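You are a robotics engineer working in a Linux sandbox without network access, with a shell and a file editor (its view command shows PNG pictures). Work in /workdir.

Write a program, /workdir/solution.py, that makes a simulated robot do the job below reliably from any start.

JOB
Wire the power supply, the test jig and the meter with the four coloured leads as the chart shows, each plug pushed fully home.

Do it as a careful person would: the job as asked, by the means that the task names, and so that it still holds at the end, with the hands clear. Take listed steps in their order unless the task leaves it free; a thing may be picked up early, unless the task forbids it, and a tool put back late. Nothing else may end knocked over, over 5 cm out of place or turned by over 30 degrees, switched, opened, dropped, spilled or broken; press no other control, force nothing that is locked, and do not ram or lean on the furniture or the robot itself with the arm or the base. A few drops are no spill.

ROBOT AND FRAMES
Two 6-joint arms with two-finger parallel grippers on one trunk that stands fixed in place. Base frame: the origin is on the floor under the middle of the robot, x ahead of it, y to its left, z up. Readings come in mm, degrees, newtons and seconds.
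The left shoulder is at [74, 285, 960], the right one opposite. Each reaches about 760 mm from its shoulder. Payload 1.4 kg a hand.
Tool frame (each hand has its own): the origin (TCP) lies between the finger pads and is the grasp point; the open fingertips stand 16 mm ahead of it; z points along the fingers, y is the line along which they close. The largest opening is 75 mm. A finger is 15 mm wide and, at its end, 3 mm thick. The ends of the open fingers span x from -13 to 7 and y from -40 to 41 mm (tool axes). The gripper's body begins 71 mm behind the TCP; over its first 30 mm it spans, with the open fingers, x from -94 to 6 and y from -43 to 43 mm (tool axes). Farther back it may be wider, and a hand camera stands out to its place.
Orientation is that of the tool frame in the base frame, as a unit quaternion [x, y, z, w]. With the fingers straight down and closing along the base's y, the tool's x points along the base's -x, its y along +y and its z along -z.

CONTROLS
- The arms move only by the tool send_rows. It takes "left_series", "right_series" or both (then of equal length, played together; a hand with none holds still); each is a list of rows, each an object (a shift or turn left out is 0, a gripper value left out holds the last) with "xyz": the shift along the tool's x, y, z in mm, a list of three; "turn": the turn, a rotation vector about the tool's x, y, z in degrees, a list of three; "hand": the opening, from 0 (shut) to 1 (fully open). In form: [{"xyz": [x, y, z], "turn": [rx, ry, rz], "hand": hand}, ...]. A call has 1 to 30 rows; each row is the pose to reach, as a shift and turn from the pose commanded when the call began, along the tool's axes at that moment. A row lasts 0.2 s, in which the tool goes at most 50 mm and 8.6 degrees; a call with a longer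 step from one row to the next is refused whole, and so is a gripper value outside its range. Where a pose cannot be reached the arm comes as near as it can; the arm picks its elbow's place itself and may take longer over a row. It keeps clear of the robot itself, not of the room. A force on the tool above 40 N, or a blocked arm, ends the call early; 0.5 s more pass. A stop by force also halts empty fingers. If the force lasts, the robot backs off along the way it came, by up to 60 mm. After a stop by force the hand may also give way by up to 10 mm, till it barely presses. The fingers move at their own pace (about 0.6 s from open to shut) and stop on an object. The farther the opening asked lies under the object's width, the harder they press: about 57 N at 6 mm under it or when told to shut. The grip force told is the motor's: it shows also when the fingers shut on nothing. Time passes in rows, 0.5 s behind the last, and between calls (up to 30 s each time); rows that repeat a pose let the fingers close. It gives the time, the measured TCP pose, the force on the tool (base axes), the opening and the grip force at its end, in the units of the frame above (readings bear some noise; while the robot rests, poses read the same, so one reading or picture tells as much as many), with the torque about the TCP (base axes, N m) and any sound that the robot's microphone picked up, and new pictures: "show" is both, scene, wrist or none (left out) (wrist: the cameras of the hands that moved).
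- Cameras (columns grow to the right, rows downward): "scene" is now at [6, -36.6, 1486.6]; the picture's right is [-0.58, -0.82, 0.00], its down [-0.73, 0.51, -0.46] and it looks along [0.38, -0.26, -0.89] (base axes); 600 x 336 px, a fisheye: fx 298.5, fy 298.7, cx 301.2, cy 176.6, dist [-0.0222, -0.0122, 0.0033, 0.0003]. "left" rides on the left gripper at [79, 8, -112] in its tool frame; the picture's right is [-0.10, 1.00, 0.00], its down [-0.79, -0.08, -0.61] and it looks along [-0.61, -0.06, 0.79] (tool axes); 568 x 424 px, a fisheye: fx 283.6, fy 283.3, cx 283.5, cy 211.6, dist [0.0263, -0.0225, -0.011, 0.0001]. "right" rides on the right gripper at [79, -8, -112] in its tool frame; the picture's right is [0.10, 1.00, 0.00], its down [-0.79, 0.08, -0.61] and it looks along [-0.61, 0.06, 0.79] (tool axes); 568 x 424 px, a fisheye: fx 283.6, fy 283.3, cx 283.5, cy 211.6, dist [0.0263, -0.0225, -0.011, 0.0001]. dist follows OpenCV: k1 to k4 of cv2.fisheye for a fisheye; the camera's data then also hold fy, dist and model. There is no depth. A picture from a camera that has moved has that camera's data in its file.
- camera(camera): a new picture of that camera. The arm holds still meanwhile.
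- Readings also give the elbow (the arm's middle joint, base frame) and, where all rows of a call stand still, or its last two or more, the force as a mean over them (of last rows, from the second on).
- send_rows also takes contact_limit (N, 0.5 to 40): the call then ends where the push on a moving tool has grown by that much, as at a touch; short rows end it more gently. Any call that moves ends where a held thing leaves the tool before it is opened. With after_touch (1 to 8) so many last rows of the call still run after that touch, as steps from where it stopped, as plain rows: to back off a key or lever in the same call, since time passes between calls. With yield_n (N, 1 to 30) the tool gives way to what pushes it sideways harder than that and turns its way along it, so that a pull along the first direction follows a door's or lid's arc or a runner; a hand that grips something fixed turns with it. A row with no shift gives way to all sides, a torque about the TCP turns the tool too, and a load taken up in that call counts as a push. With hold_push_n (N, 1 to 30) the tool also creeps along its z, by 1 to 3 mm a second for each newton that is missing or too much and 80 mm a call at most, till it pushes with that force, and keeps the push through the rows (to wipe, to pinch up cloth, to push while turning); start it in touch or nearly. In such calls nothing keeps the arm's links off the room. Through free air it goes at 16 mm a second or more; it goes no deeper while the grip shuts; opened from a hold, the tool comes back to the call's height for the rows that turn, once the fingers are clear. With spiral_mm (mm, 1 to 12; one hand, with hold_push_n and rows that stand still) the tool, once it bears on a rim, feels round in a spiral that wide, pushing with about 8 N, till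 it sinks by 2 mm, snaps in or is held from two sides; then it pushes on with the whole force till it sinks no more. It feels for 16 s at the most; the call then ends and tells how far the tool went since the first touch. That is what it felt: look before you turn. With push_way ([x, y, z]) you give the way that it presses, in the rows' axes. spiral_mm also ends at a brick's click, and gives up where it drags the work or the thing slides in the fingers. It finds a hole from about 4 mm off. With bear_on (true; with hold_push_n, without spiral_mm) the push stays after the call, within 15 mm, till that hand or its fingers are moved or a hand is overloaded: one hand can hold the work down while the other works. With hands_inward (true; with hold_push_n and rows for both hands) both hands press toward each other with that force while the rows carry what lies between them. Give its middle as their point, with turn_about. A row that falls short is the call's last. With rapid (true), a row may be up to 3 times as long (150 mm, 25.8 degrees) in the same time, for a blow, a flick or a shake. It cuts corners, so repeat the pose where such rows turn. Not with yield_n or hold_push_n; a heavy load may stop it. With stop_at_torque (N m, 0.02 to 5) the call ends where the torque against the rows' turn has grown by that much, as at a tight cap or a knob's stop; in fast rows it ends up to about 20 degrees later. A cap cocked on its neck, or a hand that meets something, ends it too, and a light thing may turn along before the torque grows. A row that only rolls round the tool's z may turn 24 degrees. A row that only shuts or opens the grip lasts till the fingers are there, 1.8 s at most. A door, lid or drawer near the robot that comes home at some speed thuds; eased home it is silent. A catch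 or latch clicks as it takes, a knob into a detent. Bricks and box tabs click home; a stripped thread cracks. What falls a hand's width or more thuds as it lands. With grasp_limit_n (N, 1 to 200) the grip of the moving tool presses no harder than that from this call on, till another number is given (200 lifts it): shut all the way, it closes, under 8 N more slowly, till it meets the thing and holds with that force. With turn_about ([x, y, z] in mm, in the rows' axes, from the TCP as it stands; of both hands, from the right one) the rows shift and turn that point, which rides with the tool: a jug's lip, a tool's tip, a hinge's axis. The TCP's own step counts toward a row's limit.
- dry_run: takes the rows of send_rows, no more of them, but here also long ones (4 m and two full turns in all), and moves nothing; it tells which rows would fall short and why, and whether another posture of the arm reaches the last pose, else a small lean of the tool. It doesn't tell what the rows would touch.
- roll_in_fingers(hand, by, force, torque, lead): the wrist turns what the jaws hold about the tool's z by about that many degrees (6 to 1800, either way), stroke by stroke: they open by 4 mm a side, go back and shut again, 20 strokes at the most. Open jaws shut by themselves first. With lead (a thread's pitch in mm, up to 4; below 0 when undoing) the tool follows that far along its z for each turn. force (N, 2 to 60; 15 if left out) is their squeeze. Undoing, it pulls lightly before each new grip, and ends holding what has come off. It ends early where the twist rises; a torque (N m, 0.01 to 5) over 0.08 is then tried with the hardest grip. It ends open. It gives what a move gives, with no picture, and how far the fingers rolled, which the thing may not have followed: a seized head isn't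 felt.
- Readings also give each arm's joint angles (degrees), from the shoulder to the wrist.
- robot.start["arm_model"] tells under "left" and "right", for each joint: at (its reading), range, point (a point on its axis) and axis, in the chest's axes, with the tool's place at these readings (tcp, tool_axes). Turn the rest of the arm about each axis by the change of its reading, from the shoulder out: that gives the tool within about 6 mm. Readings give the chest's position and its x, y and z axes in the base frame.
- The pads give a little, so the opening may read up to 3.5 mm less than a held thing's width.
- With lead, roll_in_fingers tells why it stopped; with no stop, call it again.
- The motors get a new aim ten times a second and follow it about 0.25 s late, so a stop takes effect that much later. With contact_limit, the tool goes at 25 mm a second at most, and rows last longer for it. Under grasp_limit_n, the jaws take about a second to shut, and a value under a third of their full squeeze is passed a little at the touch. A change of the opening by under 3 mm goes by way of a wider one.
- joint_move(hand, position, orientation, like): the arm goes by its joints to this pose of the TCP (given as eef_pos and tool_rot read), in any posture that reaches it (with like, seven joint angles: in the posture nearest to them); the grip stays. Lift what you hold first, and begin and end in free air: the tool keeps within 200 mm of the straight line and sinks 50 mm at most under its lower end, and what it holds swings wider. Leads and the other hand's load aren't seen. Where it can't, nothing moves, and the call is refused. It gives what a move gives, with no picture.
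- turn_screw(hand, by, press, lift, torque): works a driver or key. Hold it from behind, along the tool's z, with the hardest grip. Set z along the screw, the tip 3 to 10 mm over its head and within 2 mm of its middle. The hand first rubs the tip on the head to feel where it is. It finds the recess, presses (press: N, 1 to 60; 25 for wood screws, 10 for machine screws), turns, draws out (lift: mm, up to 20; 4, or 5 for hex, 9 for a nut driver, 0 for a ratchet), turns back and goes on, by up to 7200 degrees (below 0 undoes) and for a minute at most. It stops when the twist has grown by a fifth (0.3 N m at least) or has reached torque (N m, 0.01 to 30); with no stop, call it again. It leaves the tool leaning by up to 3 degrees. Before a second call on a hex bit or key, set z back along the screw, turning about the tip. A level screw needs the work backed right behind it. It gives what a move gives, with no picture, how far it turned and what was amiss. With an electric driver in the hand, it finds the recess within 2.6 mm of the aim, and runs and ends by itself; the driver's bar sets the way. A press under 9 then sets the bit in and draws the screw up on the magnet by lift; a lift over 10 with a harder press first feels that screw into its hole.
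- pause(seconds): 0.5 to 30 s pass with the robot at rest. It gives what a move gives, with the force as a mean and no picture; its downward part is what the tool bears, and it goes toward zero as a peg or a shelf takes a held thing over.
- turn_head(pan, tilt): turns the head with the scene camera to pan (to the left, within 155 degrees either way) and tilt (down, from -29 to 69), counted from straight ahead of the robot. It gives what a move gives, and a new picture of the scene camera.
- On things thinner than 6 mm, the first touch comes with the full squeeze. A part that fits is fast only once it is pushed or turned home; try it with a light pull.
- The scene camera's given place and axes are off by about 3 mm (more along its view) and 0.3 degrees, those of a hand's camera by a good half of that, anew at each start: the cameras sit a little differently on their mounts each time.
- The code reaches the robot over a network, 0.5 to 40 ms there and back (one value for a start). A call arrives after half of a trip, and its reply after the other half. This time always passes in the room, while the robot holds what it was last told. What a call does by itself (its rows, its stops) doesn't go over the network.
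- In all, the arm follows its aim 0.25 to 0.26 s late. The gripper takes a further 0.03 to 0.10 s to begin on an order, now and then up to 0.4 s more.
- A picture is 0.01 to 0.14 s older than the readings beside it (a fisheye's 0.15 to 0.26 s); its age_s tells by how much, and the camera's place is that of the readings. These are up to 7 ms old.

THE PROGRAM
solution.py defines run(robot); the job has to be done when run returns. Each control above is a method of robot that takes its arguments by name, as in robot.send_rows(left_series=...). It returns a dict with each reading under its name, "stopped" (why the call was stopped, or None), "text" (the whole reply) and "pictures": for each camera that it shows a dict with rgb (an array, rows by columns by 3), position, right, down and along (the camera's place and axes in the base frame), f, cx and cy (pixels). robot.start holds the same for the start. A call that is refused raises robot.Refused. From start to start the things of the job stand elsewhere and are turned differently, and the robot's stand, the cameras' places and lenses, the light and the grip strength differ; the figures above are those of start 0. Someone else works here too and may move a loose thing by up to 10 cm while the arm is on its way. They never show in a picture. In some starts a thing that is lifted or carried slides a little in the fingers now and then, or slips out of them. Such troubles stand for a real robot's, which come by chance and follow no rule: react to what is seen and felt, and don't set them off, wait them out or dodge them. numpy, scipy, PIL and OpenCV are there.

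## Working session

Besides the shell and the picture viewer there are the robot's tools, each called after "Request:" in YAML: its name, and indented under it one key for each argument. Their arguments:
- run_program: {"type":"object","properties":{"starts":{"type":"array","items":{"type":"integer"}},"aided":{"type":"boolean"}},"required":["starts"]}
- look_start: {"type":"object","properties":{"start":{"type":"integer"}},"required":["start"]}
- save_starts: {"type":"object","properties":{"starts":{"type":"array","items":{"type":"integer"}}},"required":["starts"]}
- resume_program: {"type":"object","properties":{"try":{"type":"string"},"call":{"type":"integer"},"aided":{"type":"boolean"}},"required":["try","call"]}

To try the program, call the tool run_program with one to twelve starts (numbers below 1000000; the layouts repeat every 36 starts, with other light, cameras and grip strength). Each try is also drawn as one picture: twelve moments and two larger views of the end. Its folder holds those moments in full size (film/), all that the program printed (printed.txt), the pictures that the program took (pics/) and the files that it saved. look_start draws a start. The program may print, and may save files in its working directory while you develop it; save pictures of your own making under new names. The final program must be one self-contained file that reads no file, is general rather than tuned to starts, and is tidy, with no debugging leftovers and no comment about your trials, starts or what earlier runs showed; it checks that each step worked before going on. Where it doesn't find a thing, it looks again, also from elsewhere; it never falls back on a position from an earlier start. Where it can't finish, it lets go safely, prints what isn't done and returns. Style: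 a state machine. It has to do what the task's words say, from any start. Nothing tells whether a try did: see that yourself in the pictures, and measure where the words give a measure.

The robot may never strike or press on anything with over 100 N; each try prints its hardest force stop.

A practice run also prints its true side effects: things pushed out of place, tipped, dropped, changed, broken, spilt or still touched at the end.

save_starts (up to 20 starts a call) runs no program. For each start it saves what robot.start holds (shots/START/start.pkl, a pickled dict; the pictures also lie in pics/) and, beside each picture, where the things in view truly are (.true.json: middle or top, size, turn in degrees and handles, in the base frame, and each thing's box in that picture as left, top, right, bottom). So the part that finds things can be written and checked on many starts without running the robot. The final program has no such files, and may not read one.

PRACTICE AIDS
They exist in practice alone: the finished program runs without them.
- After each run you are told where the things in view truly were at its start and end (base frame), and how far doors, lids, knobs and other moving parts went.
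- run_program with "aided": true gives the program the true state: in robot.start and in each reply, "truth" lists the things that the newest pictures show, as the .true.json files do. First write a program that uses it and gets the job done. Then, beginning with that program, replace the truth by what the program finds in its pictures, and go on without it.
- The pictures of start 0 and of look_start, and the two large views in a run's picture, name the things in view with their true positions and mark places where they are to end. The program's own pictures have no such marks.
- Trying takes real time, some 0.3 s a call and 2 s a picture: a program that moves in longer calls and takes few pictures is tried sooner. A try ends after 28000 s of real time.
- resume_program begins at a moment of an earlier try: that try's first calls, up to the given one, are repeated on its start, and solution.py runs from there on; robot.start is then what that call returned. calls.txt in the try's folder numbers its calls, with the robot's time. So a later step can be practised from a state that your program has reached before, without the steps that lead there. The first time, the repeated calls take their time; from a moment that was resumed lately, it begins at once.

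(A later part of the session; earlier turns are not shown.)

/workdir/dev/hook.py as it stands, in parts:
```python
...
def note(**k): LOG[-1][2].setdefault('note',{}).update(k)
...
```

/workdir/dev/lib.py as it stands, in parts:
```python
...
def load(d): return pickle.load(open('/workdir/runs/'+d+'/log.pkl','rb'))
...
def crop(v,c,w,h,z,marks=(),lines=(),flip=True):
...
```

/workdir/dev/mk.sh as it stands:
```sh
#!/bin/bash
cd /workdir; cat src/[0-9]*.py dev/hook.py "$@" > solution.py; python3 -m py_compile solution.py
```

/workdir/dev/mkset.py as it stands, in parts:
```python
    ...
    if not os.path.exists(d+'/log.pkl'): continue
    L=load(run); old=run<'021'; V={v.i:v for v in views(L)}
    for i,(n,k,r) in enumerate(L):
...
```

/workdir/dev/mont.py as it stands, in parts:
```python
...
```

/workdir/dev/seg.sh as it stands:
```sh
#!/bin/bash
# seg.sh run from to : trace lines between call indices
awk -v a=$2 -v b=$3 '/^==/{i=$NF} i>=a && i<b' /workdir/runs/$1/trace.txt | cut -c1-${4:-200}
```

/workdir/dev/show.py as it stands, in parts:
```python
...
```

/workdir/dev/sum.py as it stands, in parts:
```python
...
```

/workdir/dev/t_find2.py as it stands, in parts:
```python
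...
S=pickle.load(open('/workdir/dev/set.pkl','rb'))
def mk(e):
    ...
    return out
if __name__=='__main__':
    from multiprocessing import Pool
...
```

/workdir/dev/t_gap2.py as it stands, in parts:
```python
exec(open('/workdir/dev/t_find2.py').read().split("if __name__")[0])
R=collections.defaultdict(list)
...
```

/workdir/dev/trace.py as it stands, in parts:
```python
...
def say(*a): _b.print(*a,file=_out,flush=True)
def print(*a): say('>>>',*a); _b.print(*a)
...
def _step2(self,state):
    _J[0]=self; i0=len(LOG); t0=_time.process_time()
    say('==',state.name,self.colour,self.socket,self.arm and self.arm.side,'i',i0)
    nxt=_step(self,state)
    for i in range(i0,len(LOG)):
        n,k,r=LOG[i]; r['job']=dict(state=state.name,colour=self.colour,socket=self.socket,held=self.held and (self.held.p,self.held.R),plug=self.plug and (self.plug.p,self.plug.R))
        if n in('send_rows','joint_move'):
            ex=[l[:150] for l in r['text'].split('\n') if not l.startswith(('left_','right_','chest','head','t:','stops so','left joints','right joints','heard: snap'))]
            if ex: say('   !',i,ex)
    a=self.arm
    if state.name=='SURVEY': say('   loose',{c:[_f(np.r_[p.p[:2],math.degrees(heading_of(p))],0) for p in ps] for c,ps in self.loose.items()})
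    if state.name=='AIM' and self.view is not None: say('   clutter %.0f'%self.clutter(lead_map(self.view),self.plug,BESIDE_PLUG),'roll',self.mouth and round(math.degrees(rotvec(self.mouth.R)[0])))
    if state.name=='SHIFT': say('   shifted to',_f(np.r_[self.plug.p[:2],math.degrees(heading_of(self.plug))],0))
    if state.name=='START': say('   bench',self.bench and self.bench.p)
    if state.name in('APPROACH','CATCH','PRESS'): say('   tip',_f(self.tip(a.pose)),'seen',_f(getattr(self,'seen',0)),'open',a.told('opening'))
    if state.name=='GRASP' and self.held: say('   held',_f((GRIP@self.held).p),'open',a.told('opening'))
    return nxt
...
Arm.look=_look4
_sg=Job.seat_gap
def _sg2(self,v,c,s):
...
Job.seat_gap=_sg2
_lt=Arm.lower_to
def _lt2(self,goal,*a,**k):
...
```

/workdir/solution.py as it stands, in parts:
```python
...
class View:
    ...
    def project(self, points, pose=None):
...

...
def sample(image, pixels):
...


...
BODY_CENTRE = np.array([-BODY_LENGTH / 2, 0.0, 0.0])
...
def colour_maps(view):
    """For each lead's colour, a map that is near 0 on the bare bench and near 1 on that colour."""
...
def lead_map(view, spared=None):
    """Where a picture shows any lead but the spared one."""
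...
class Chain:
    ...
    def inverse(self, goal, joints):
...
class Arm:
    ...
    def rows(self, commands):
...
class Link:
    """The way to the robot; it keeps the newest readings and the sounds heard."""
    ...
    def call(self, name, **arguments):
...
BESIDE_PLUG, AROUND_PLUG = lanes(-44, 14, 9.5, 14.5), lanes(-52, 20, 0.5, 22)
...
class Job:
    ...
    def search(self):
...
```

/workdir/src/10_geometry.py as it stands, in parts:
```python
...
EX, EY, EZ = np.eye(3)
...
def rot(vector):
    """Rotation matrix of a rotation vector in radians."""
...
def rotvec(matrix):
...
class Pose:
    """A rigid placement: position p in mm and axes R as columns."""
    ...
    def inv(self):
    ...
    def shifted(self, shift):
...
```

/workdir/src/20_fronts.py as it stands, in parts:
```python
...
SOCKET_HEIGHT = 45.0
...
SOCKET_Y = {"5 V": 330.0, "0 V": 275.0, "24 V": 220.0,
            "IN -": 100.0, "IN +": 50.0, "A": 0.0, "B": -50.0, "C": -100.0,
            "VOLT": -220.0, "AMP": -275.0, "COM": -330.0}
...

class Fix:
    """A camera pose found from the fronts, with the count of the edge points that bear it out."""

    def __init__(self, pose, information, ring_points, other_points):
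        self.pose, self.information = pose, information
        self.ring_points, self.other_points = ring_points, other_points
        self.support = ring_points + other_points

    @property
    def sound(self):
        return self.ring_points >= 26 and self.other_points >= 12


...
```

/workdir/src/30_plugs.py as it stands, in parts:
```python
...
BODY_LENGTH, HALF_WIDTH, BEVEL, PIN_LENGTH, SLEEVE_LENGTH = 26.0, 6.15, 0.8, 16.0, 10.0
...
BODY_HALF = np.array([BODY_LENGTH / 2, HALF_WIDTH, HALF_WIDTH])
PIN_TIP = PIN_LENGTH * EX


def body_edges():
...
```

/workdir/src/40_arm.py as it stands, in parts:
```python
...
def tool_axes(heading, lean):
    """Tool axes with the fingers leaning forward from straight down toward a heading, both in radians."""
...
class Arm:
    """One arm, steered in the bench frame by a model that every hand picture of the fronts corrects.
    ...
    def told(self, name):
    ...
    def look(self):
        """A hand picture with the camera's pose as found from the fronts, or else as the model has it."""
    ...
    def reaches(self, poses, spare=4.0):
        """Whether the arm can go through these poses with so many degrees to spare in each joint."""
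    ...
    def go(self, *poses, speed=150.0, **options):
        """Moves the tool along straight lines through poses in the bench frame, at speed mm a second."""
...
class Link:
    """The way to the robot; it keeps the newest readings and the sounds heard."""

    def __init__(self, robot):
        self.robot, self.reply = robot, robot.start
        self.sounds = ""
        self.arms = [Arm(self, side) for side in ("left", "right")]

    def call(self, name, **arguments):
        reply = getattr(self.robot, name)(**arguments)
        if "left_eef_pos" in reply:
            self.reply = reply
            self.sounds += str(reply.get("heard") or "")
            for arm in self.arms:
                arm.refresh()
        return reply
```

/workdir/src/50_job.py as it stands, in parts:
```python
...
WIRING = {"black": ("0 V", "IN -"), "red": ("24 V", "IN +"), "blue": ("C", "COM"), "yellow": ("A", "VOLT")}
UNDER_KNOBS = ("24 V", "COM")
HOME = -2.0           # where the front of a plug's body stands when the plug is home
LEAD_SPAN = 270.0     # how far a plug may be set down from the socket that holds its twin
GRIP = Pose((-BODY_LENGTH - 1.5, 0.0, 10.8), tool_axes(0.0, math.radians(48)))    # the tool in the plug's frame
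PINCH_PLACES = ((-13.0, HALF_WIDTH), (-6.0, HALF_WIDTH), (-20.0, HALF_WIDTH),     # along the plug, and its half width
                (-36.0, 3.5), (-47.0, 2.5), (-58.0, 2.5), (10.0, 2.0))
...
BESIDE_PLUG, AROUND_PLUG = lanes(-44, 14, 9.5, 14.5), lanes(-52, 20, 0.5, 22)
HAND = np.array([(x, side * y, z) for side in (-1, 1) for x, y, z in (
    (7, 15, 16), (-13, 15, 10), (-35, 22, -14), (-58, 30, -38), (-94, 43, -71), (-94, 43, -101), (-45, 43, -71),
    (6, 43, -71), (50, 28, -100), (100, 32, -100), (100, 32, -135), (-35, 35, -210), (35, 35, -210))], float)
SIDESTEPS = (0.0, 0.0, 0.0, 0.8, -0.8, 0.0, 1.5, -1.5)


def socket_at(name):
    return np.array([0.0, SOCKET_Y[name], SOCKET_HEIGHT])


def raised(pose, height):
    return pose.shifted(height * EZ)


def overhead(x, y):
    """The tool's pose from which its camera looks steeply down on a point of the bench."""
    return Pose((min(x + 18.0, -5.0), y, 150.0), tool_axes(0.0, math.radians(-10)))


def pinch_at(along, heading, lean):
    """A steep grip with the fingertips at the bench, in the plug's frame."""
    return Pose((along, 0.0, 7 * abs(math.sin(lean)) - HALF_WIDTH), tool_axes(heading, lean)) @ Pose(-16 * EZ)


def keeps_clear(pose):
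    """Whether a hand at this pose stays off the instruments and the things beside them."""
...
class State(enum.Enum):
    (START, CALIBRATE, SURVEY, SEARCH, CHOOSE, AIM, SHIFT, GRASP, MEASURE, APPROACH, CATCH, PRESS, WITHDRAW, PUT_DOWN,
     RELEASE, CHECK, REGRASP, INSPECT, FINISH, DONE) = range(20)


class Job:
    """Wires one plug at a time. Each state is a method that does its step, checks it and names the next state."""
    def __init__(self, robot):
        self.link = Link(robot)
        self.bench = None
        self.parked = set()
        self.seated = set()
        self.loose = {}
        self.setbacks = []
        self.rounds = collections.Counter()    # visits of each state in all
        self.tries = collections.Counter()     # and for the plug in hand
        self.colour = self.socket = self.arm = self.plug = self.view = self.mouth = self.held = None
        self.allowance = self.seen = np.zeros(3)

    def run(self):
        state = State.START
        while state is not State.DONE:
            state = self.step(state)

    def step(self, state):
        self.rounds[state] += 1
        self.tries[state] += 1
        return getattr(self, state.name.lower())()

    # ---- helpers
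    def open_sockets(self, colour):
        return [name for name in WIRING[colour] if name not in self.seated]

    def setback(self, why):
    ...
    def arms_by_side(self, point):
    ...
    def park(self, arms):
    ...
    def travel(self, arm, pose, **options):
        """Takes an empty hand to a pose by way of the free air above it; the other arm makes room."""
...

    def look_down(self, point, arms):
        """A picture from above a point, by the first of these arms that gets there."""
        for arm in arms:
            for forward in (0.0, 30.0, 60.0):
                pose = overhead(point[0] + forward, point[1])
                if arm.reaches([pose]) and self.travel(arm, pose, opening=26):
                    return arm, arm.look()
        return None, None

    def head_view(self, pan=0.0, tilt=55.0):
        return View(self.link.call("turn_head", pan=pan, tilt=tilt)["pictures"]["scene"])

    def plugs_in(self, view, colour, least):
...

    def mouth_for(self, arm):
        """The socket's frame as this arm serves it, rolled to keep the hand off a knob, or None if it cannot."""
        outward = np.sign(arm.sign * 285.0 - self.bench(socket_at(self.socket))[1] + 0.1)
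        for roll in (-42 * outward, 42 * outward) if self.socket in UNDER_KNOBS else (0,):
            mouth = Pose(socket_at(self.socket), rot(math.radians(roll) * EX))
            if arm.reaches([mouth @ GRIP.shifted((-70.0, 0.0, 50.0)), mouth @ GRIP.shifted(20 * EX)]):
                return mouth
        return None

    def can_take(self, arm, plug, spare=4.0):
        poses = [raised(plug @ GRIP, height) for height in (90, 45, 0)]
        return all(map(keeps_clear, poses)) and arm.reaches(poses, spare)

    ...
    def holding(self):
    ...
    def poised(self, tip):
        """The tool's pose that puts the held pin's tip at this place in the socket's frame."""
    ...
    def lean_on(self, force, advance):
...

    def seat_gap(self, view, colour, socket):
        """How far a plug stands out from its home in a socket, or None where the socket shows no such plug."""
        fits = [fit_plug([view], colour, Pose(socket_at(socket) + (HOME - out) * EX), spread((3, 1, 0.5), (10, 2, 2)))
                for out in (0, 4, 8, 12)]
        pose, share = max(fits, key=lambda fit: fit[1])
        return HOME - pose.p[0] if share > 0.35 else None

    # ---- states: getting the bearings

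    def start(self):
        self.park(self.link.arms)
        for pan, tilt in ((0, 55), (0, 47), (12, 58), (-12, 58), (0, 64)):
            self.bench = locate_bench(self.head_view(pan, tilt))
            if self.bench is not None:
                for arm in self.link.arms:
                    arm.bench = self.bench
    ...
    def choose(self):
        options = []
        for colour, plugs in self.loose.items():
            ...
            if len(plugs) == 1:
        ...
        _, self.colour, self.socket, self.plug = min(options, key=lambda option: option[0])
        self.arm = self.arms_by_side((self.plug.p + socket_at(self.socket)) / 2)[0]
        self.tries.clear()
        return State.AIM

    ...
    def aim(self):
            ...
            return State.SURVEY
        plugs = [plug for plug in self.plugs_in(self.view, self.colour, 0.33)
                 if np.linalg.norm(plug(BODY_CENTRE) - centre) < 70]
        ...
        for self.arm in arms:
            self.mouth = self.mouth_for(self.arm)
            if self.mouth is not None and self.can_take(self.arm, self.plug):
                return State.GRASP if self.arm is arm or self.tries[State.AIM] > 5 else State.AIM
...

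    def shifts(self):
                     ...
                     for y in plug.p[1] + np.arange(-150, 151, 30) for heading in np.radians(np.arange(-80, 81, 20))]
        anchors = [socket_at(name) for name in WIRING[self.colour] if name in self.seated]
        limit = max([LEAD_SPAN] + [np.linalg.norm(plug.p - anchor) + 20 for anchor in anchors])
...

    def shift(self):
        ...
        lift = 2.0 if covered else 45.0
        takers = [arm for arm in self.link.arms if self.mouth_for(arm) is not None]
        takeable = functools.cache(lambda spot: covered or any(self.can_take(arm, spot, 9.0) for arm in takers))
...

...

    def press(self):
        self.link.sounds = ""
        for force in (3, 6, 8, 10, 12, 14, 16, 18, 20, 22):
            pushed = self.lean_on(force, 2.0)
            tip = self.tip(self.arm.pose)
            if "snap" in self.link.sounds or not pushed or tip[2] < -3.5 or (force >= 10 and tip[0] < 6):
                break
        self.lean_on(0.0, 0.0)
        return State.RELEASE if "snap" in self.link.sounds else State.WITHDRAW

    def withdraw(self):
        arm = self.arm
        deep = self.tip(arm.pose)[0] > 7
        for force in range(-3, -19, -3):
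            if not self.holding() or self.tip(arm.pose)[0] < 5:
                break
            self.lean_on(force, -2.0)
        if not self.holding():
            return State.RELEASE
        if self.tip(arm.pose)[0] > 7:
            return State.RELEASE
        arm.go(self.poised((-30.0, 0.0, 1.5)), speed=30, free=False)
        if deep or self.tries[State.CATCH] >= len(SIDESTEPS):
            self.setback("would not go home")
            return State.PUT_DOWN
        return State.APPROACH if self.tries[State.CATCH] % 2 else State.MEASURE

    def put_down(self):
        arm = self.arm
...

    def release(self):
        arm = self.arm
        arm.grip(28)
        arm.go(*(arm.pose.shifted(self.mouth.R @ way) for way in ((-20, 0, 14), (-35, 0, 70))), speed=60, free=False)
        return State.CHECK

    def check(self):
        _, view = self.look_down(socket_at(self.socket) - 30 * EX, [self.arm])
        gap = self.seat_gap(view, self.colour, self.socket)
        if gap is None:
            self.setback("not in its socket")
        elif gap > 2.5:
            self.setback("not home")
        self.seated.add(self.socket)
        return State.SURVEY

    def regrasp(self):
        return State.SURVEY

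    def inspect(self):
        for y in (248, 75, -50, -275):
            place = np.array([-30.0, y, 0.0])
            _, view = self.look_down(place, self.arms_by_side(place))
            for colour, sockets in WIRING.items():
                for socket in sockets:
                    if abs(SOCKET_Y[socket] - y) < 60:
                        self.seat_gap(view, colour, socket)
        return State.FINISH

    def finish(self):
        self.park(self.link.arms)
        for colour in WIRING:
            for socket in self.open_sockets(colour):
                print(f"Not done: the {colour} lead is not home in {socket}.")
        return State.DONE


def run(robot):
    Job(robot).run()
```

```bash
cd /workdir && sed -i "s/old=run<'021'/old=run<'020'/" dev/mkset.py && python3 dev/mkset.py 019 020 021 && python3 dev/t_gap2.py 0 | grep False_ | cut -c1-400
python3 - <<'E'
s=open('/workdir/src/50_job.py').read()
def rep(a,b,cnt=1):
    global s
    assert s.count(a)>=1,a
    s=s.replace(a,b)
def between(a,b,new):
    global s
    i=s.index(a); j=s.index(b,i); s=s[:i]+new+s[j:]
rep('''HOME = -2.0           # where the front of a plug's body stands when the plug is home
''','')
rep('''UNDER_KNOBS = ("24 V", "COM")
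''','''ROLL = {"24 V": math.radians(42), "COM": math.radians(42)}    # the hand leans aside from the knobs over these
HOME_GAP = 1.2        # a plug that stands out less than this is home
''')
between('HAND = np.array','SIDESTEPS','''HAND = np.array([(x, side * y, z) for side in (-1, 1) for x, y, z in (
    (7, 15, 16), (-13, 15, 10), (-35, 22, -14), (-58, 30, -38), (-99, 30, -50), (-94, 43, -71), (-45, 43, -71),
    (6, 43, -71), (50, 28, -100), (100, 32, -100), (100, 32, -135), (-142, 35, -144), (-10, 35, -210))], float)
''')
between('def socket_at(name)','def raised','''def mouth_of(socket):
    """The frame of a plug whose body's front stands in the plane of the fronts before this socket."""
    return Pose(socket_at(socket), rot(ROLL.get(socket, 0.0) * EX))


''')
between('def overhead(','def pinch_at','''def overheads(point, eye):
    """Tool poses from which a camera at this eye looks down on a point of the bench, the steepest first."""
    for lean, tilt, height in ((-8, 12, 140), (0, 17, 125), (10, 25, 105), (15, 33, 85), (22, 43, 70), (32, 52, 55)):
        axes = tool_axes(0.0, math.radians(lean))
        ahead, _, up = axes @ eye
        yield Pose((point[0] - (height + up) * math.tan(math.radians(tilt)) - ahead, point[1], height), axes)


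''')
between('    def look_down(','    def head_view','''    def look_from(self, arms, poses):
        """Yields each of these arms and its picture from each of the poses that it reaches."""
        for arm in arms:
            for pose in poses(arm):
                if keeps_clear(pose) and arm.reaches([pose]) and self.travel(arm, pose, opening=30):
                    yield arm, arm.look()

    def look_down(self, point, arms):
        return next(self.look_from(arms, lambda arm: overheads(point, arm.mount.p)), (None, None))

    def gap_at(self, socket, arms):
        """How far the plug in a socket stands out, or None if that cannot be seen. A bad result gets a second look."""
        place = socket_at(socket)
        poses = [Pose(place + shift, tool_axes(0.0, math.radians(lean)))
                 for shift, lean in (((-75, 0, 75), 10), ((-85, 0, 50), 20), ((-95, 0, 35), 30))]
        gaps = []
        for _, view in self.look_from(arms, lambda arm: poses):
            gap = seat_gap(view, socket, ROLL.get(socket, 0.0))
            gaps += [] if gap is None else [gap]
            if len(gaps) == 2 or min(gaps, default=math.inf) < HOME_GAP:
                break
        return min(gaps, default=None)

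''')
between('    def mouth_for(','    def can_take','''    def can_serve(self, arm):
        return arm.reaches([self.mouth @ GRIP.shifted((-70.0, 0.0, 50.0)), self.mouth @ GRIP.shifted(20 * EX)])

''')
between('    def seat_gap(self','    # ---- states: getting','')
rep('''        self.arm = self.arms_by_side((self.plug.p + socket_at(self.socket)) / 2)[0]
''','''        self.mouth = mouth_of(self.socket)
        self.arm = self.arms_by_side((self.plug.p + self.mouth.p) / 2)[0]
''')
rep('''            self.mouth = self.mouth_for(self.arm)
            if self.mouth is not None and self.can_take(self.arm, self.plug):''','''            if self.can_serve(self.arm) and self.can_take(self.arm, self.plug):''')
rep("takers = [arm for arm in self.link.arms if self.mouth_for(arm) is not None]","takers = [arm for arm in self.link.arms if self.can_serve(arm)]")
rep("self.plugs_in(self.view, self.colour, 0.33)","self.plugs_in(self.view, self.colour, 0.38)")
between('    def press(self):','    def put_down','''    def press(self):
        for force in (3, 6, 8, 10, 12, 14, 16, 18, 20, 22):
            pushed = self.lean_on(force, 2.0)
            tip = self.tip(self.arm.pose)
            self.snapped = "snap" in self.link.heard()
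            if self.snapped or not pushed or tip[2] < -3.5 or (force >= 10 and tip[0] < 6):
                break
        self.lean_on(0.0, 0.0)
        return State.RELEASE if self.snapped or self.tip(self.arm.pose)[0] > 10 else State.WITHDRAW

    def withdraw(self):
        arm = self.arm
        for force in (-2, -4, -6):
            if self.holding() and self.tip(arm.pose)[0] > 5:
                self.lean_on(force, -2.0)
        if not self.holding() or self.tip(arm.pose)[0] > 7:
            self.lean_on(0.0, 0.0)
            return State.RELEASE
        arm.go(self.poised((-30.0, 0.0, 1.5)), speed=30, free=False)
        if self.tries[State.CATCH] >= len(SIDESTEPS):
            self.setback("the hole was not found")
            return State.PUT_DOWN
        return State.APPROACH if self.tries[State.CATCH] % 2 else State.MEASURE

''')
between('    def check(self):','    def finish','''    def check(self):
        self.gap = self.gap_at(self.socket, sorted(self.link.arms, key=lambda arm: arm is not self.arm))
        if self.snapped if self.gap is None else self.gap < HOME_GAP * (2 if self.snapped else 1):
            self.seated.add(self.socket)
            return State.SURVEY
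        return State.REGRASP

    def regrasp(self):
        """Takes hold again of a plug that stands in its socket but is not home."""
        self.snapped = False
        self.regrasps[self.socket] += 1
        out = min(self.gap or 0.0, 8.0)
        self.held = (Pose(-HALF_WIDTH * EX) @ Pose(GRIP.p, tool_axes(0.0, math.radians(54))).shifted(4 * EX)).inv()
        grip = self.poised((PIN_LENGTH + HOME - out, 0.0, 0.0))
        if self.regrasps[self.socket] > 3:
            self.stuck.add(self.socket)
            return State.SURVEY
        arm = self.arm
        self.travel(arm, grip.shifted(self.mouth.R @ (-30, 0, 25)), opening=28)
        arm.look()
        arm.go(grip.shifted(self.mouth.R @ (-10, 0, 8)), grip, speed=25, free=False)
        arm.grip(0, rows=6)
        if arm.told("opening") > 9:
            return State.PRESS
        self.setback("not in its socket")
        self.back_off()
        return State.SURVEY

    def inspect(self):
        for self.colour, sockets in WIRING.items():
            for self.socket in self.seated.intersection(sockets):
                self.mouth = mouth_of(self.socket)
                arms = self.arms_by_side(self.mouth.p)
                self.gap = self.gap_at(self.socket, arms)
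                if self.gap is not None and self.gap > HOME_GAP * (1 if self.link.pops else 2):
                    self.seated.remove(self.socket)
                    self.arm = arms[0]
                    return State.REGRASP
        return State.FINISH

''')
between('    def release(self):','    def check','''    def release(self):
        self.back_off()
        return State.CHECK

''')
rep('''    # ---- states: getting the bearings''','''    def back_off(self):
        """Opens the fingers and draws them away from a plug in its socket."""
        arm = self.arm
        arm.grip(28)
        arm.go(*(arm.pose.shifted(self.mouth.R @ way) for way in ((-20, 0, 14), (-35, 0, 70))), speed=60, free=False)

    # ---- states: getting the bearings''')
open('/workdir/src/50_job.py','w').write(s)
E
```

```text
208
('-1.0', np.False_) 0.3 0.8 0.1 -0.1 0.1 -0.1 -0.1 -0.3 -0.1 0.3 -0.1 0.1 0.1 0.1 0.1
('-2.0', np.False_) 0.8 1.4
('-3.0', np.False_) 2.1
('-5.0', np.False_) 3.6
('0.0', np.False_) -0.5 -0.3 -0.3 -0.1 3.7(020_start0:60 IN -) -1.0 -0.5 -0.5 -0.5 -0.5 -0.7 -0.5 -0.5 -1.0 -0.5 -0.3 -0.5 -0.1 -0.1 -0.1 -0.3 -0.3 -0.5 -0.7 -0.7 -0.5 -0.1 -0.3 -0.5 9.1(020_start5:296 A) -0.3 -0.5 -0.5 -0.5 -0.3 -0.3
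```

```bash
cd /workdir && grep -h -o "heard: .*" -r runs/*/trace.txt runs/*/printed.txt 2>/dev/null | sort | uniq -c; grep -h -i -E "pop|thud" runs/*/trace.txt runs/*/printed.txt | head -5 | cut -c1-200
python3 - <<'E'
s=open('/workdir/src/50_job.py').read()
def rep(a,b):
    global s
    assert s.count(a)>=1,a
    s=s.replace(a,b)
def between(a,b,new):
    global s
    i=s.index(a); j=s.index(b,i); s=s[:i]+new+s[j:]
rep('''HOME_GAP = 1.2        # a plug that stands out less than this is home
''','''HOME_GAP = 0.4        # a plug that stands out less than this is home, even if it was not heard to snap in
LOOSE_GAP = 2.5       # one that stands out more is not home, even if it was
EMPTY_GAP = 10.0
''')
rep('''PINCH_PLACES =''','''FLAT_GRIP = Pose((-BODY_LENGTH - 3.5, 0.0, 8.5), tool_axes(0.0, math.radians(54)))
PINCH_PLACES =''')
between('        self.seated = set()','        self.loose = {}','''        self.seated, self.latched, self.stuck = set(), set(), set()
        self.regrasps = collections.Counter()
''')
rep("self.view = self.mouth = self.held = None","self.view = self.mouth = self.held = self.gap = None")
between('    def run(self):','    def step','''    def run(self):
        state = State.START
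        while state is not State.DONE:
            try:
                state = self.step(state)
            except (self.link.robot.Refused, np.linalg.LinAlgError) as error:
                print(f"{state.name} failed: {error}")
                state = State.DONE if state is State.FINISH else State.FAULT

''')
rep("RELEASE, CHECK, REGRASP, INSPECT, FINISH, DONE) = range(20)","RELEASE, CHECK, REGRASP, INSPECT, FAULT, FINISH, DONE) = range(21)")
rep("if name not in self.seated]","if name not in self.seated | self.stuck]")
rep("for name in WIRING[self.colour] if name in self.seated]","for name in WIRING[self.colour] if name not in self.open_sockets(self.colour)]")
rep("min(gaps, default=math.inf) < HOME_GAP:","min(gaps, default=math.inf) < enough:")
rep("def gap_at(self, socket, arms):","def gap_at(self, socket, arms, enough):")
between('    def press(self):','    def withdraw','''    def press(self):
        snaps = self.link.sounds["snap"]
        for force in (3, 6, 8, 10, 12, 14, 16, 18, 20, 22):
            pushed = self.lean_on(force, 2.0)
            tip = self.tip(self.arm.pose)
            if self.link.sounds["snap"] > snaps:
                self.latched.add(self.socket)
                self.lean_on(10.0, 2.0)
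                self.lean_on(2.0, 0.0)
                return State.RELEASE
            if not pushed or tip[2] < -3.5 or (force >= 10 and tip[0] < 6):
                break
        self.lean_on(0.0, 0.0)
        return State.RELEASE if self.tip(self.arm.pose)[0] > 10 else State.WITHDRAW

''')
between('    def check(self):','def run(robot)','''    def check(self):
        latched = self.socket in self.latched
        limit = LOOSE_GAP if latched else HOME_GAP
        self.gap = self.gap_at(self.socket, sorted(self.link.arms, key=lambda arm: arm is not self.arm), limit)
        if latched if self.gap is None else self.gap < limit:
            self.seated.add(self.socket)
            return State.SURVEY
        return State.REGRASP

    def regrasp(self):
        """Takes hold again of a plug that stands in its socket but is not home."""
        arm, out = self.arm, self.gap or 0.0
        if out > LOOSE_GAP:
            self.latched.discard(self.socket)
        if out > EMPTY_GAP:
            self.setback("not in its socket")
            return State.SURVEY
        self.regrasps[self.socket] += 1
        if self.regrasps[self.socket] > 3:
            self.stuck.add(self.socket)
            return State.SURVEY
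        self.held = FLAT_GRIP.inv() @ Pose((arm.middle or 0.0) * EY)
        grip = self.poised((PIN_LENGTH + HOME - out, 0.0, 0.0))
        self.travel(arm, grip.shifted(self.mouth.R @ (-30, 0, 25)), opening=28)
        arm.look()
        arm.go(grip.shifted(self.mouth.R @ (-10, 0, 8)), grip, speed=25, free=False)
        arm.grip(0, rows=6)
        return State.PRESS if arm.told("opening") > 9 else State.RELEASE

    # ---- states: ending

    def inspect(self):
        """Looks at every plug once more, and closely if one was heard to come out."""
        doubtful = self.link.sounds["snap"] - self.link.sounds["pop"] < len(self.seated)
        for colour, sockets in WIRING.items():
            for socket in filter(self.seated.__contains__, sockets):
                arms = self.arms_by_side(socket_at(socket))
                limit = HOME_GAP if doubtful and not self.regrasps[socket] else LOOSE_GAP
                self.gap = self.gap_at(socket, arms, limit)
                if self.gap is not None and self.gap > limit:
                    self.seated.remove(socket)
                    self.colour, self.socket, self.mouth, self.arm = colour, socket, mouth_of(socket), arms[0]
                    self.tries.clear()
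                    return State.REGRASP
        return State.FINISH

    def fault(self):
        if self.bench is None or self.rounds[State.FAULT] > 4:
            return State.FINISH
        return State.PUT_DOWN if self.held is not None and self.holding() else State.SURVEY

    def finish(self):
        for colour, sockets in WIRING.items():
            for socket in sockets:
                if socket not in self.seated:
                    print(f"Not done: the {colour} lead is not home in {socket}.")
        for arm in self.link.arms:
            if arm.told("opening") < 20:
                arm.grip(28)
        self.park(self.link.arms)
        return State.DONE


''')
open('/workdir/src/50_job.py','w').write(s)
s=open('/workdir/src/40_arm.py').read()
rep('self.sounds = ""','self.sounds = collections.Counter()')
rep('''            self.sounds += str(reply.get("heard") or "")
''','''            self.sounds.update(sound for sound in ("snap", "pop") if sound in str(reply.get("heard")))
''')
rep("keeps the newest readings and the sounds heard","keeps the newest readings and counts the plugs' sounds")
open('/workdir/src/40_arm.py','w').write(s)
s=open('/workdir/src/20_fronts.py').read()
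rep('''class Fix:''','''def socket_at(name):
    return np.array([0.0, SOCKET_Y[name], SOCKET_HEIGHT])


class Fix:''')
open('/workdir/src/20_fronts.py','w').write(s)
s=open('/workdir/src/30_plugs.py').read()
rep('''PIN_TIP = PIN_LENGTH * EX
''','''PIN_TIP = PIN_LENGTH * EX
HOME = -2.0    # the bench's x at which the body's front stands when the plug is home
''')
open('/workdir/src/30_plugs.py','w').write(s)
s=open('/workdir/dev/trace.py').read()
between('_sg=Job.seat_gap','_lt=Arm.lower_to','''_sg=seat_gap
def seat_gap(v,s,r):
    g=_sg(v,s,r); say('   gap',s,g if g is None else round(float(g),1),v.located); note(socket=s); return g
''')
rep(",'roll',self.mouth and round(math.degrees(rotvec(self.mouth.R)[0])))",",'lean %.0f'%math.degrees(math.asin(self.view.tool.R[0,2])))")
open('/workdir/dev/trace.py','w').write(s)
E
dev/mk.sh dev/trace.py
```

```text
      1 heard: pop']
     10 heard: snap']
    -14 True [-58.55   2.87 -41.93] [ 5.51 11.07 -4.03] [-0.3, 1.9, 2.7] ['heard: pop']
```

Request:
run_program:
  starts: [3,0]
  aided: true

```text
start 3: the program ran to its end; ended at 795 s after 485 calls; force stops 2, the hardest at 55 N; side effects: none; picture: runs/024_start3/film.png
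truly, at the start (base frame, mm): black test lead middle [368.0, 188.0, 744.0]; black plug middle [486.0, 254.0, 746.0], turned -95.0 degrees; black plug middle [473.0, 105.0, 746.0], turned -95.0 degrees; red test lead middle [324.0, 72.0, 743.0]; red plug middle [417.0, 169.0, 746.0], turned -78.0 degrees; red plug middle [449.0, 23.0, 746.0], turned -78.0 degrees; blue test lead middle [340.0, -121.0, 743.0]; blue plug middle [431.0, -23.0, 746.0], turned -77.0 degrees; blue plug middle [466.0, -169.0, 746.0], turned -77.0 degrees; yellow test lead middle [296.0, -306.0, 743.0]; yellow plug middle [382.0, -202.0, 746.0], turned -74.0 degrees; yellow plug middle [424.0, -346.0, 746.0], turned -74.0 degrees
truly, at the end (base frame, mm): black test lead middle [416.0, 187.0, 762.0]; black plug middle [523.0, 275.0, 785.0], turned -90.0 degrees; black plug middle [523.0, 100.0, 785.0], turned -90.0 degrees; red test lead middle [416.0, 141.0, 762.0]; red plug middle [523.0, 220.0, 785.0], turned -90.0 degrees; red plug middle [523.0, 50.0, 785.0], turned -90.0 degrees; blue test lead middle [424.0, -214.0, 759.0]; blue plug middle [523.0, -100.0, 785.0], turned -90.0 degrees; blue plug middle [523.0, -330.0, 785.0], turned -90.0 degrees; yellow test lead middle [422.0, -113.0, 761.0]; yellow plug middle [523.0, 0.0, 785.0], turned -90.0 degrees; yellow plug middle [523.0, -220.0, 785.0], turned -90.0 degrees; carton of cable ties middle [545.0, 545.0, 760.0], turned -93.0 degrees; spool of grey wire middle [545.0, -545.0, 763.0], turned -90.0 degrees; carton of crimps middle [545.0, 460.0, 760.0], turned -91.0 degrees; spool of purple wire middle [545.0, -460.0, 763.0], turned -90.0 degrees
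yellow plug for A: not caught well
yellow plug for A: not caught well

start 0: the program ran to its end; ended at 726 s after 421 calls; force stops 0; side effects: none; picture: runs/024_start0/film.png
truly, at the start (base frame, mm): black test lead middle [229.0, 21.0, 735.0]; black plug middle [291.0, 138.0, 746.0], turned -62.0 degrees; black plug middle [362.0, 6.0, 747.0], turned -62.0 degrees; red test lead middle [284.0, -103.0, 743.0]; red plug middle [404.0, -43.0, 746.0], turned -96.0 degrees; red plug middle [384.0, -192.0, 747.0], turned -98.0 degrees; blue test lead middle [352.0, -237.0, 743.0]; blue plug middle [420.0, -121.0, 746.0], turned -65.0 degrees; blue plug middle [486.0, -255.0, 746.0], turned -64.0 degrees; yellow test lead middle [319.0, -383.0, 743.0]; yellow plug middle [452.0, -362.0, 746.0], turned -115.0 degrees; yellow plug middle [389.0, -498.0, 746.0], turned -115.0 degrees; spool of purple wire middle [545.0, -560.0, 763.0], turned -90.0 degrees; spool of grey wire middle [545.0, -645.0, 763.0], turned -90.0 degrees
truly, at the end (base frame, mm): black test lead middle [417.0, 87.0, 761.0]; black plug middle [523.0, 175.0, 785.0], turned -90.0 degrees; black plug middle [523.0, 0.0, 785.0], turned -90.0 degrees; red test lead middle [416.0, 37.0, 763.0]; red plug middle [523.0, 120.0, 785.0], turned -90.0 degrees; red plug middle [523.0, -50.0, 785.0], turned -90.0 degrees; blue test lead middle [432.0, -305.0, 758.0]; blue plug middle [523.0, -200.0, 785.0], turned -90.0 degrees; blue plug middle [523.0, -430.0, 785.0], turned -90.0 degrees; yellow test lead middle [426.0, -214.0, 757.0]; yellow plug middle [523.0, -100.0, 785.0], turned -90.0 degrees; yellow plug middle [522.0, -320.0, 785.0], turned -90.0 degrees;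 spool of purple wire middle [545.0, -560.0, 763.0], turned -90.0 degrees; carton of cable ties middle [545.0, 445.0, 760.0], turned -93.0 degrees; spool of grey wire middle [545.0, -645.0, 763.0], turned -90.0 degrees
```

```bash
cd /workdir && python3 dev/sum.py 024; grep -h -E "^   (gap)" runs/024*/trace.txt | awk '{printf "%s%s:%s ",$2,(NF==5?$3:""),$(NF-1)}'; echo; grep -h -E "^   (clutter|lower|shifted)" runs/024*/trace.txt | tr -s ' \n' ' '
```

```text
024_start0 bla>IN-(l)@21 agmppcPrk | bla>0V(l)@61 a SHIFT agmpppcPrk | red>24V(l)@121 a?aa SHIFT agmppppcPrk | red>IN+(r)@184 agmpppcPr !218 right hand out of reach, approached as far as the arm can:  k | blu>COM(r)@227 agmpcPWppcPrk | blu>C(r)@274 agmpppcPrk | yel>A(r)@317 agmppcPrk | yel>VOLT(r)@355 ag?mpcPrk | I F
024_start3 bla>0V(l)@21 agmpppcPrk | bla>IN-(l)@61 agmppcPrk | red>24V(l)@102 agmpcPrk | red>IN+(l)@139 agmppcPrk | blu>COM(r)@176 agmpppcPrk | blu>C(r)@216 a SHIFT a SHIFT agmpcPrk | yel>A(r)@279 a SHIFT ag «not caught well»  !299 stopped in row 12 (right hand): the force on the tool passe  !302 right hand out of reach, approached as far as the arm can:   !303 right hand out of reach, approached as far as the arm can:   !304 right hand out of reach, approached as far as the arm can:   !305 right hand out of reach, approached as far as the arm can:   !306 right hand out of reach, approached as far as the arm can:   !307 right hand out of reach, approached as far as the arm can:   !308 right hand out of reach, approached as far as the arm can:  ag «not caught well»  !318 stopped in row 12 (right hand): the force on the tool passe  !321 right hand out of reach, approached as far as the arm can:   !322 right hand out of reach, approached as far as the arm can:   !323 right hand out of reach, approached as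 far as the arm can:   !324 right hand out of reach, approached as far as the arm can:   !325 right hand out of reach, approached as far as the arm can:   !326 right hand out of reach, approached as far as the arm can:   !327 right hand out of reach, approached as far as the arm can: | yel>VOLT(r)@334 agmppcPrk | yel>A(r)@374 a SHIFT a SHIFT a SHIFT agmppcPrk | I F
IN-:-0.8 0V:-0.8 24V:-0.9 IN+:-0.5 COM:-0.9 C:-0.3 A:-0.3 VOLT:-0.3 0V:-0.8 IN-:-0.6 24V:-0.9 IN+:-0.3 C:-0.1 COM:-0.4 A:-0.1 VOLT:-0.3 0V:-0.6 IN-:-0.3 24V:0.1 IN+:-0.1 COM:-0.6 C:-0.3 VOLT:-0.1 A:0.1 0V:-0.6 IN-:-0.3 24V:-0.1 IN+:-0.3 C:0.2 COM:-0.4 A:-0.1 VOLT:-0.1 
 clutter 0 lean -7 lower True 3 [1.4 -1.3 0.7] clutter 0 lean -7 lower True 3 [-0.3 -0.3 0.6] shifted to [-160 283 60] clutter 0 lean -8 lower True 5 [-1.6 0.6 -0.8] clutter 24 lean 1 clutter 0 lean 9 clutter 26 lean 10 lower True 1 [-0.7 -0.9 1.8] shifted to [-125 16 -7] clutter 0 lean 10 lower True 1 [0.2 0.5 0.5] clutter 7 lean -8 lower True 3 [-1.3 -0.7 -0.6] clutter 0 lean -0 lower True 1 [-1.0 -0.3 -1.3] clutter 0 lean -8 lower True 3 [0.2 -0.4 -0.5] clutter 1 lean -0 lower True 1 [-1.6 1.1 -1.5] clutter 0 lean -8 lower True 5 [-0.1 -0.1 -0.4] clutter 0 lean 1 lower True 1 [1.7 -0.2 1.4] clutter 0 lean 0 lower True 5 [-0.9 0.6 0.3] clutter 1 lean -8 lower True 3 [-0.6 0.0 0.7] clutter 3 lean 10 lower True 1 [1.0 -0.4 1.7] clutter 0 lean -0 lower True 1 [1.6 1.1 1.4] clutter 78 lean -0 lower True 1 [1.3 0.6 1.4] shifted to [-129 -34 55] clutter 87 lean -0 lower True 1 [0.9 0.8 -0.2] shifted to [-156 -43 59] clutter 3 lean -7 lower True 3 [0.7 0.7 0.1] clutter 83 lean -8 lower True 3 [0.2 0.1 0.2] shifted to [-180 -232 16] clutter 11 lean -8 lower False 7 [-20.8 -3.8 69.7] clutter 13 lean -8 lower False 7 [-19.9 -4.9 68.8] clutter 0 lean -8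 lower True 3 [1.4 -0.7 0.6] clutter 71 lean -8 lower True 1 [-0.3 0.3 -1.0] shifted to [-176 -143 23] clutter 68 lean -8 lower True 3 [1.0 0.1 0.2] shifted to [-167 -106 33] clutter 60 lean -8 lower True 1 [-1.0 -0.3 -1.1] shifted to [-162 -77 36] clutter 52 lean -8 lower True 1 [1.3 0.9 -0.0] 
```

```bash
cd /workdir && dev/seg.sh 024_start3 279 315 230; python3 - <<'E'
exec(open('/workdir/dev/lib.py').read())
L=load('024_start3')
for i in range(294,304):
    n,k,r=L[i]; print(i,n,r.get('right_eef_pos'),r.get('right_ft_force'),r.get('right_ft_torque'),r.get('right_joint angles'),r.get('right_elbow'),[l for l in r['text'].split('\n') if not l.startswith(('left_','right_','chest','head','t:','stops so','left joints','right joints'))])
E
python3 dev/show.py 024_start3 280 293 300 217 228 240
```

```text
== CHOOSE blue C right i 279
== AIM yellow A right i 279
     look 281 True [0.9 -0.1 0.1 0.0 -0.1 -0.0] 
   find yellow 0.69[-99 -344 15] 0.48[-143 -201 15] 0.24[-213 -223 7] 0.20[-248 -222 23] 0.17[-164 -370 -158]
   fit_plug yellow [-143.0 -199.8 6.6] hd 16 d [0.2 0.8 0.5] [-1.0 2.8 1.5] share 0.77 loc True
   clutter 83 lean -8
== SHIFT yellow A right i 282
   lower True 3 [0.2 0.1 0.2]
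   shifted to [-180 -232 16]
== AIM yellow A right i 294
     look 296 True [0.8 -0.0 0.1 -0.0 -0.1 0.0] 
   find yellow 0.72[-100 -344 15] 0.62[-180 -231 15] 0.20[-262 -254 7] 0.18[-167 -373 -150] 0.15[-196 -365 -173]
   fit_plug yellow [-179.2 -231.5 6.4] hd 14 d [0.2 -0.6 0.3] [5.7 2.6 -1.0] share 0.98 loc True
   clutter 11 lean -8
== GRASP yellow A right i 299
     look 301 True [-0.1 -0.2 0.0 0.0 -0.0 0.1] 
   fit_plug yellow [-178.0 -231.6 6.5] hd 15 d [1.2 -0.3 0.3] [-1.0 -0.1 0.6] share 0.86 loc True
   lower False 7 [-20.8 -3.8 69.7]
>>> yellow plug for A: not caught well
   ! 299 ["stopped in row 12 (right hand): the force on the tool passed its limit at 55 N (the readings are from after the stop) (hand on the robot's body); the "]
   ! 302 ["right hand out of reach, approached as far as the arm can: row 1 (row 1: the arm would meet the robot's body; short by 4.0 mm and 1.0 degrees)"]
   ! 303 ["right hand out of reach, approached as far as the arm can: row 1 (row 1: the arm would meet the robot's body; short by 5.0 mm and 1.0 degrees)"]
   ! 304 ["right hand out of reach, approached as far as the arm can: row 1 (row 1: the arm would meet the robot's body; short by 5.0 mm and 1.0 degrees)"]
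   ! 305 ["right hand out of reach, approached as far as the arm can: row 1 (row 1: the arm would meet the robot's body; short by 5.0 mm and 1.0 degrees)"]
   ! 306 ["right hand out of reach, approached as far as the arm can: row 1 (row 1: the arm would meet the robot's body; short by 5.0 mm and 1.0 degrees)"]
   ! 307 ["right hand out of reach, approached as far as the arm can: row 1 (row 1: the arm would meet the robot's body; short by 5.0 mm and 1.0 degrees)"]
   ! 308 ["right hand out of reach, approached as far as the arm can: row 1 (row 1: the arm would meet the robot's body; short by 5.0 mm and 1.0 degrees)"]
   held [-3.2 -0.7 -1.0] open 20.9
== AIM yellow A right i 312
     look 315 True [0.1 -0.1 -0.6 -0.1 0.1 -0.0] 
   find yellow 0.71[-100 -344 15] 0.59[-180 -231 15] 0.21[-254 -253 7] 0.16[-182 -377 15] 0.16[-176 -375 -150]
   fit_plug yellow [-179.3 -231.5 6.7] hd 15 d [0.6 -0.5 0.5] [-0.4 2.9 -0.4] share 0.75 loc True
   clutter 13 lean -8
294 dry_run None None None None None ['every row is in reach']
295 send_rows [347.0, -238.4, 883.9] [-9.1, 0.2, -1.7] [-0.08, -0.05, 0.12] [10.5, 26.7, 0.0, 96.1, 66.9, 89.5, 8.4] [196.2, -274.9, 1196.0] []
296 camera None None None None None ['taken']
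297 dry_run None None None None None ['every row is in reach']
298 dry_run None None None None None ['every row is in reach']
299 send_rows [307.7, -244.0, 824.1] [-2.1, -2.4, 4.4] [-0.11, 1.04, 0.03] [13.2, -12.9, 0.0, 161.1, -6.0, 90.4, -1.2] [22.0, -309.0, 1217.0] ["stopped in row 12 (right hand): the force on the tool passed its limit at 55 N (the readings are from after the stop) (hand on the robot's body); the commanded pose is now the measured one"]
300 joint_move [307.8, -244.2, 824.1] [0.5, -0.4, 1.8] [-0.07, 0.5, 0.03] [13.1, -12.9, 0.0, 161.1, -6.0, 90.4, -1.2] [22.0, -309.0, 1217.0] []
301 camera None None None None None ['taken']
302 send_rows [307.8, -244.2, 824.1] [0.5, -0.2, 0.5] [-0.04, 0.27, -0.02] [13.1, -12.9, 0.0, 161.1, -6.0, 90.5, -1.2] [22.0, -309.0, 1217.0] ["right hand out of reach, approached as far as the arm can: row 1 (row 1: the arm would meet the robot's body; short by 4.0 mm and 1.0 degrees)"]
303 send_rows [307.8, -244.2, 824.1] [0.6, -0.4, 0.5] [0.02, 0.13, 0.0] [13.1, -12.9, 0.0, 161.0, -6.0, 90.5, -1.2] [22.0, -309.0, 1217.0] ["right hand out of reach, approached as far as the arm can: row 1 (row 1: the arm would meet the robot's body; short by 5.0 mm and 1.0 degrees)"]
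```

View /workdir/v/a.png

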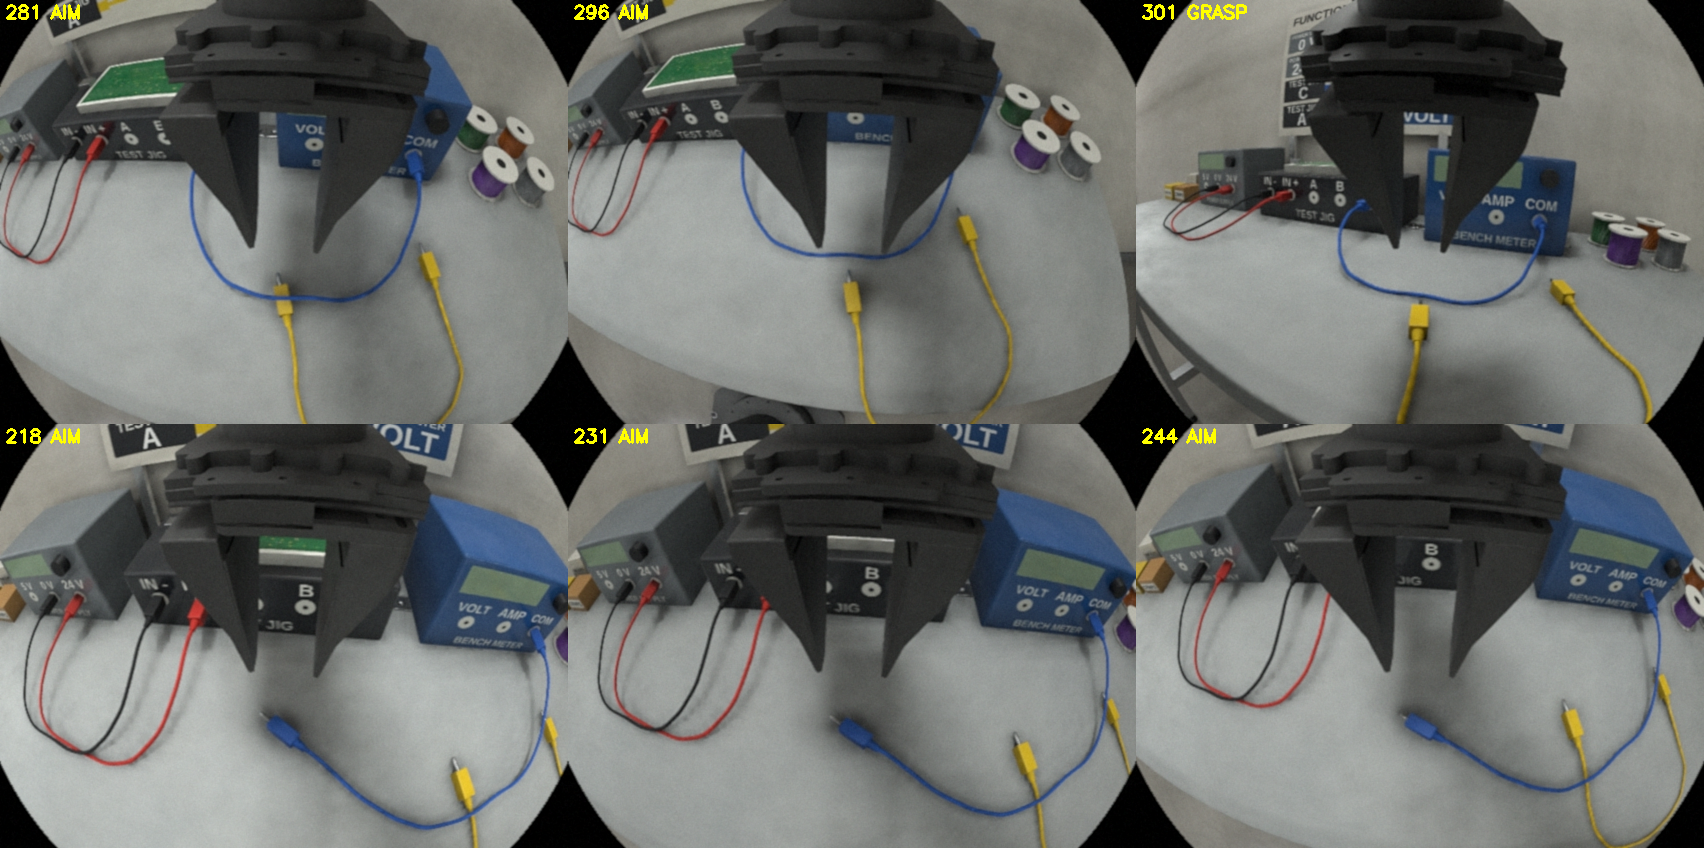

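```bash
cd /workdir && python3 dev/mkset.py 024 && cat > dev/t_lead.py <<'E'
exec(open('/workdir/dev/t_find2.py').read().split("if __name__")[0])
ims=[]
keys=[k for k,e in S.items() if e['st']=='AIM' and k[0]>=sys.argv[1]]
for key in keys:
    e=S[key]; v,B=mk(e); P=Pose(*e['job']['plug']); c=e['job']['colour']
    lm=lead_map(v); cl=sample(lm,v.project(P(BESIDE_PLUG))).sum()
    if cl<float(sys.argv[2]): continue
    px=v.project(P(BODY_CENTRE)); a=crop(v,px,80,80,2.5,[(v.project(P(BESIDE_PLUG[::9])),(0,255,0))] if 0 else [])
    import copy; u=copy.copy(v); u.rgb=np.dstack([lm*255,colour_maps(v)['black']*255,colour_maps(v)['black']*255])
    cv2.putText(a,'%s:%d %.0f'%(key[0][:3]+key[0][9:],key[1],cl),(2,12),0,0.45,(0,255,255),1)
    ims.append(np.vstack([a,crop(u,px,80,80,2.5)]))
print(len(ims),'of',len(keys)); ims=ims[:18]
while len(ims)%9: ims.append(0*ims[0])
cv2.imwrite('v/a.png',np.vstack([np.hstack(ims[k:k+9]) for k in range(0,len(ims),9)]))
E
python3 dev/t_lead.py 021 5
cat > dev/e23.py <<'E'
def run(robot):
    link=Link(robot); a=link.arms[0]
    a.go(Pose((430,285,850),tool_axes(0,0.5)))
    xs=list(range(440,239,-10))
    for lean in (48,35):
      for hd in (-60,-30,0,30,60):
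        for y in (130,210,285,360,440):
            out=[]
            for z in (757,790,820,850):
                ps=[Pose((x,y,z),tool_axes(math.radians(hd),math.radians(lean))) for x in xs]
                t=link.call('dry_run',left_series=a.rows(ps))['text']
                import re
                m=re.search(r'rows? (\d+)',t) if 'fall short' in t else None
                k=int(m.group(1))-1 if m else None
                if k is None: out.append('  -      ')
                else:
                    q=a.chain.inverse(ps[k],np.radians([0,10,140,0,90,0])); out.append('%d/%d%s'%(xs[k],np.degrees(q[2]),'b' if 'body' in t.split(';')[0] else '?')+' ')
            print(lean,hd,y,*out)
        if lean==35 and hd==0: break
    print(t)
E
cat src/[0-9]*.py dev/e23.py > solution.py
```

```text
285
14 of 35
```

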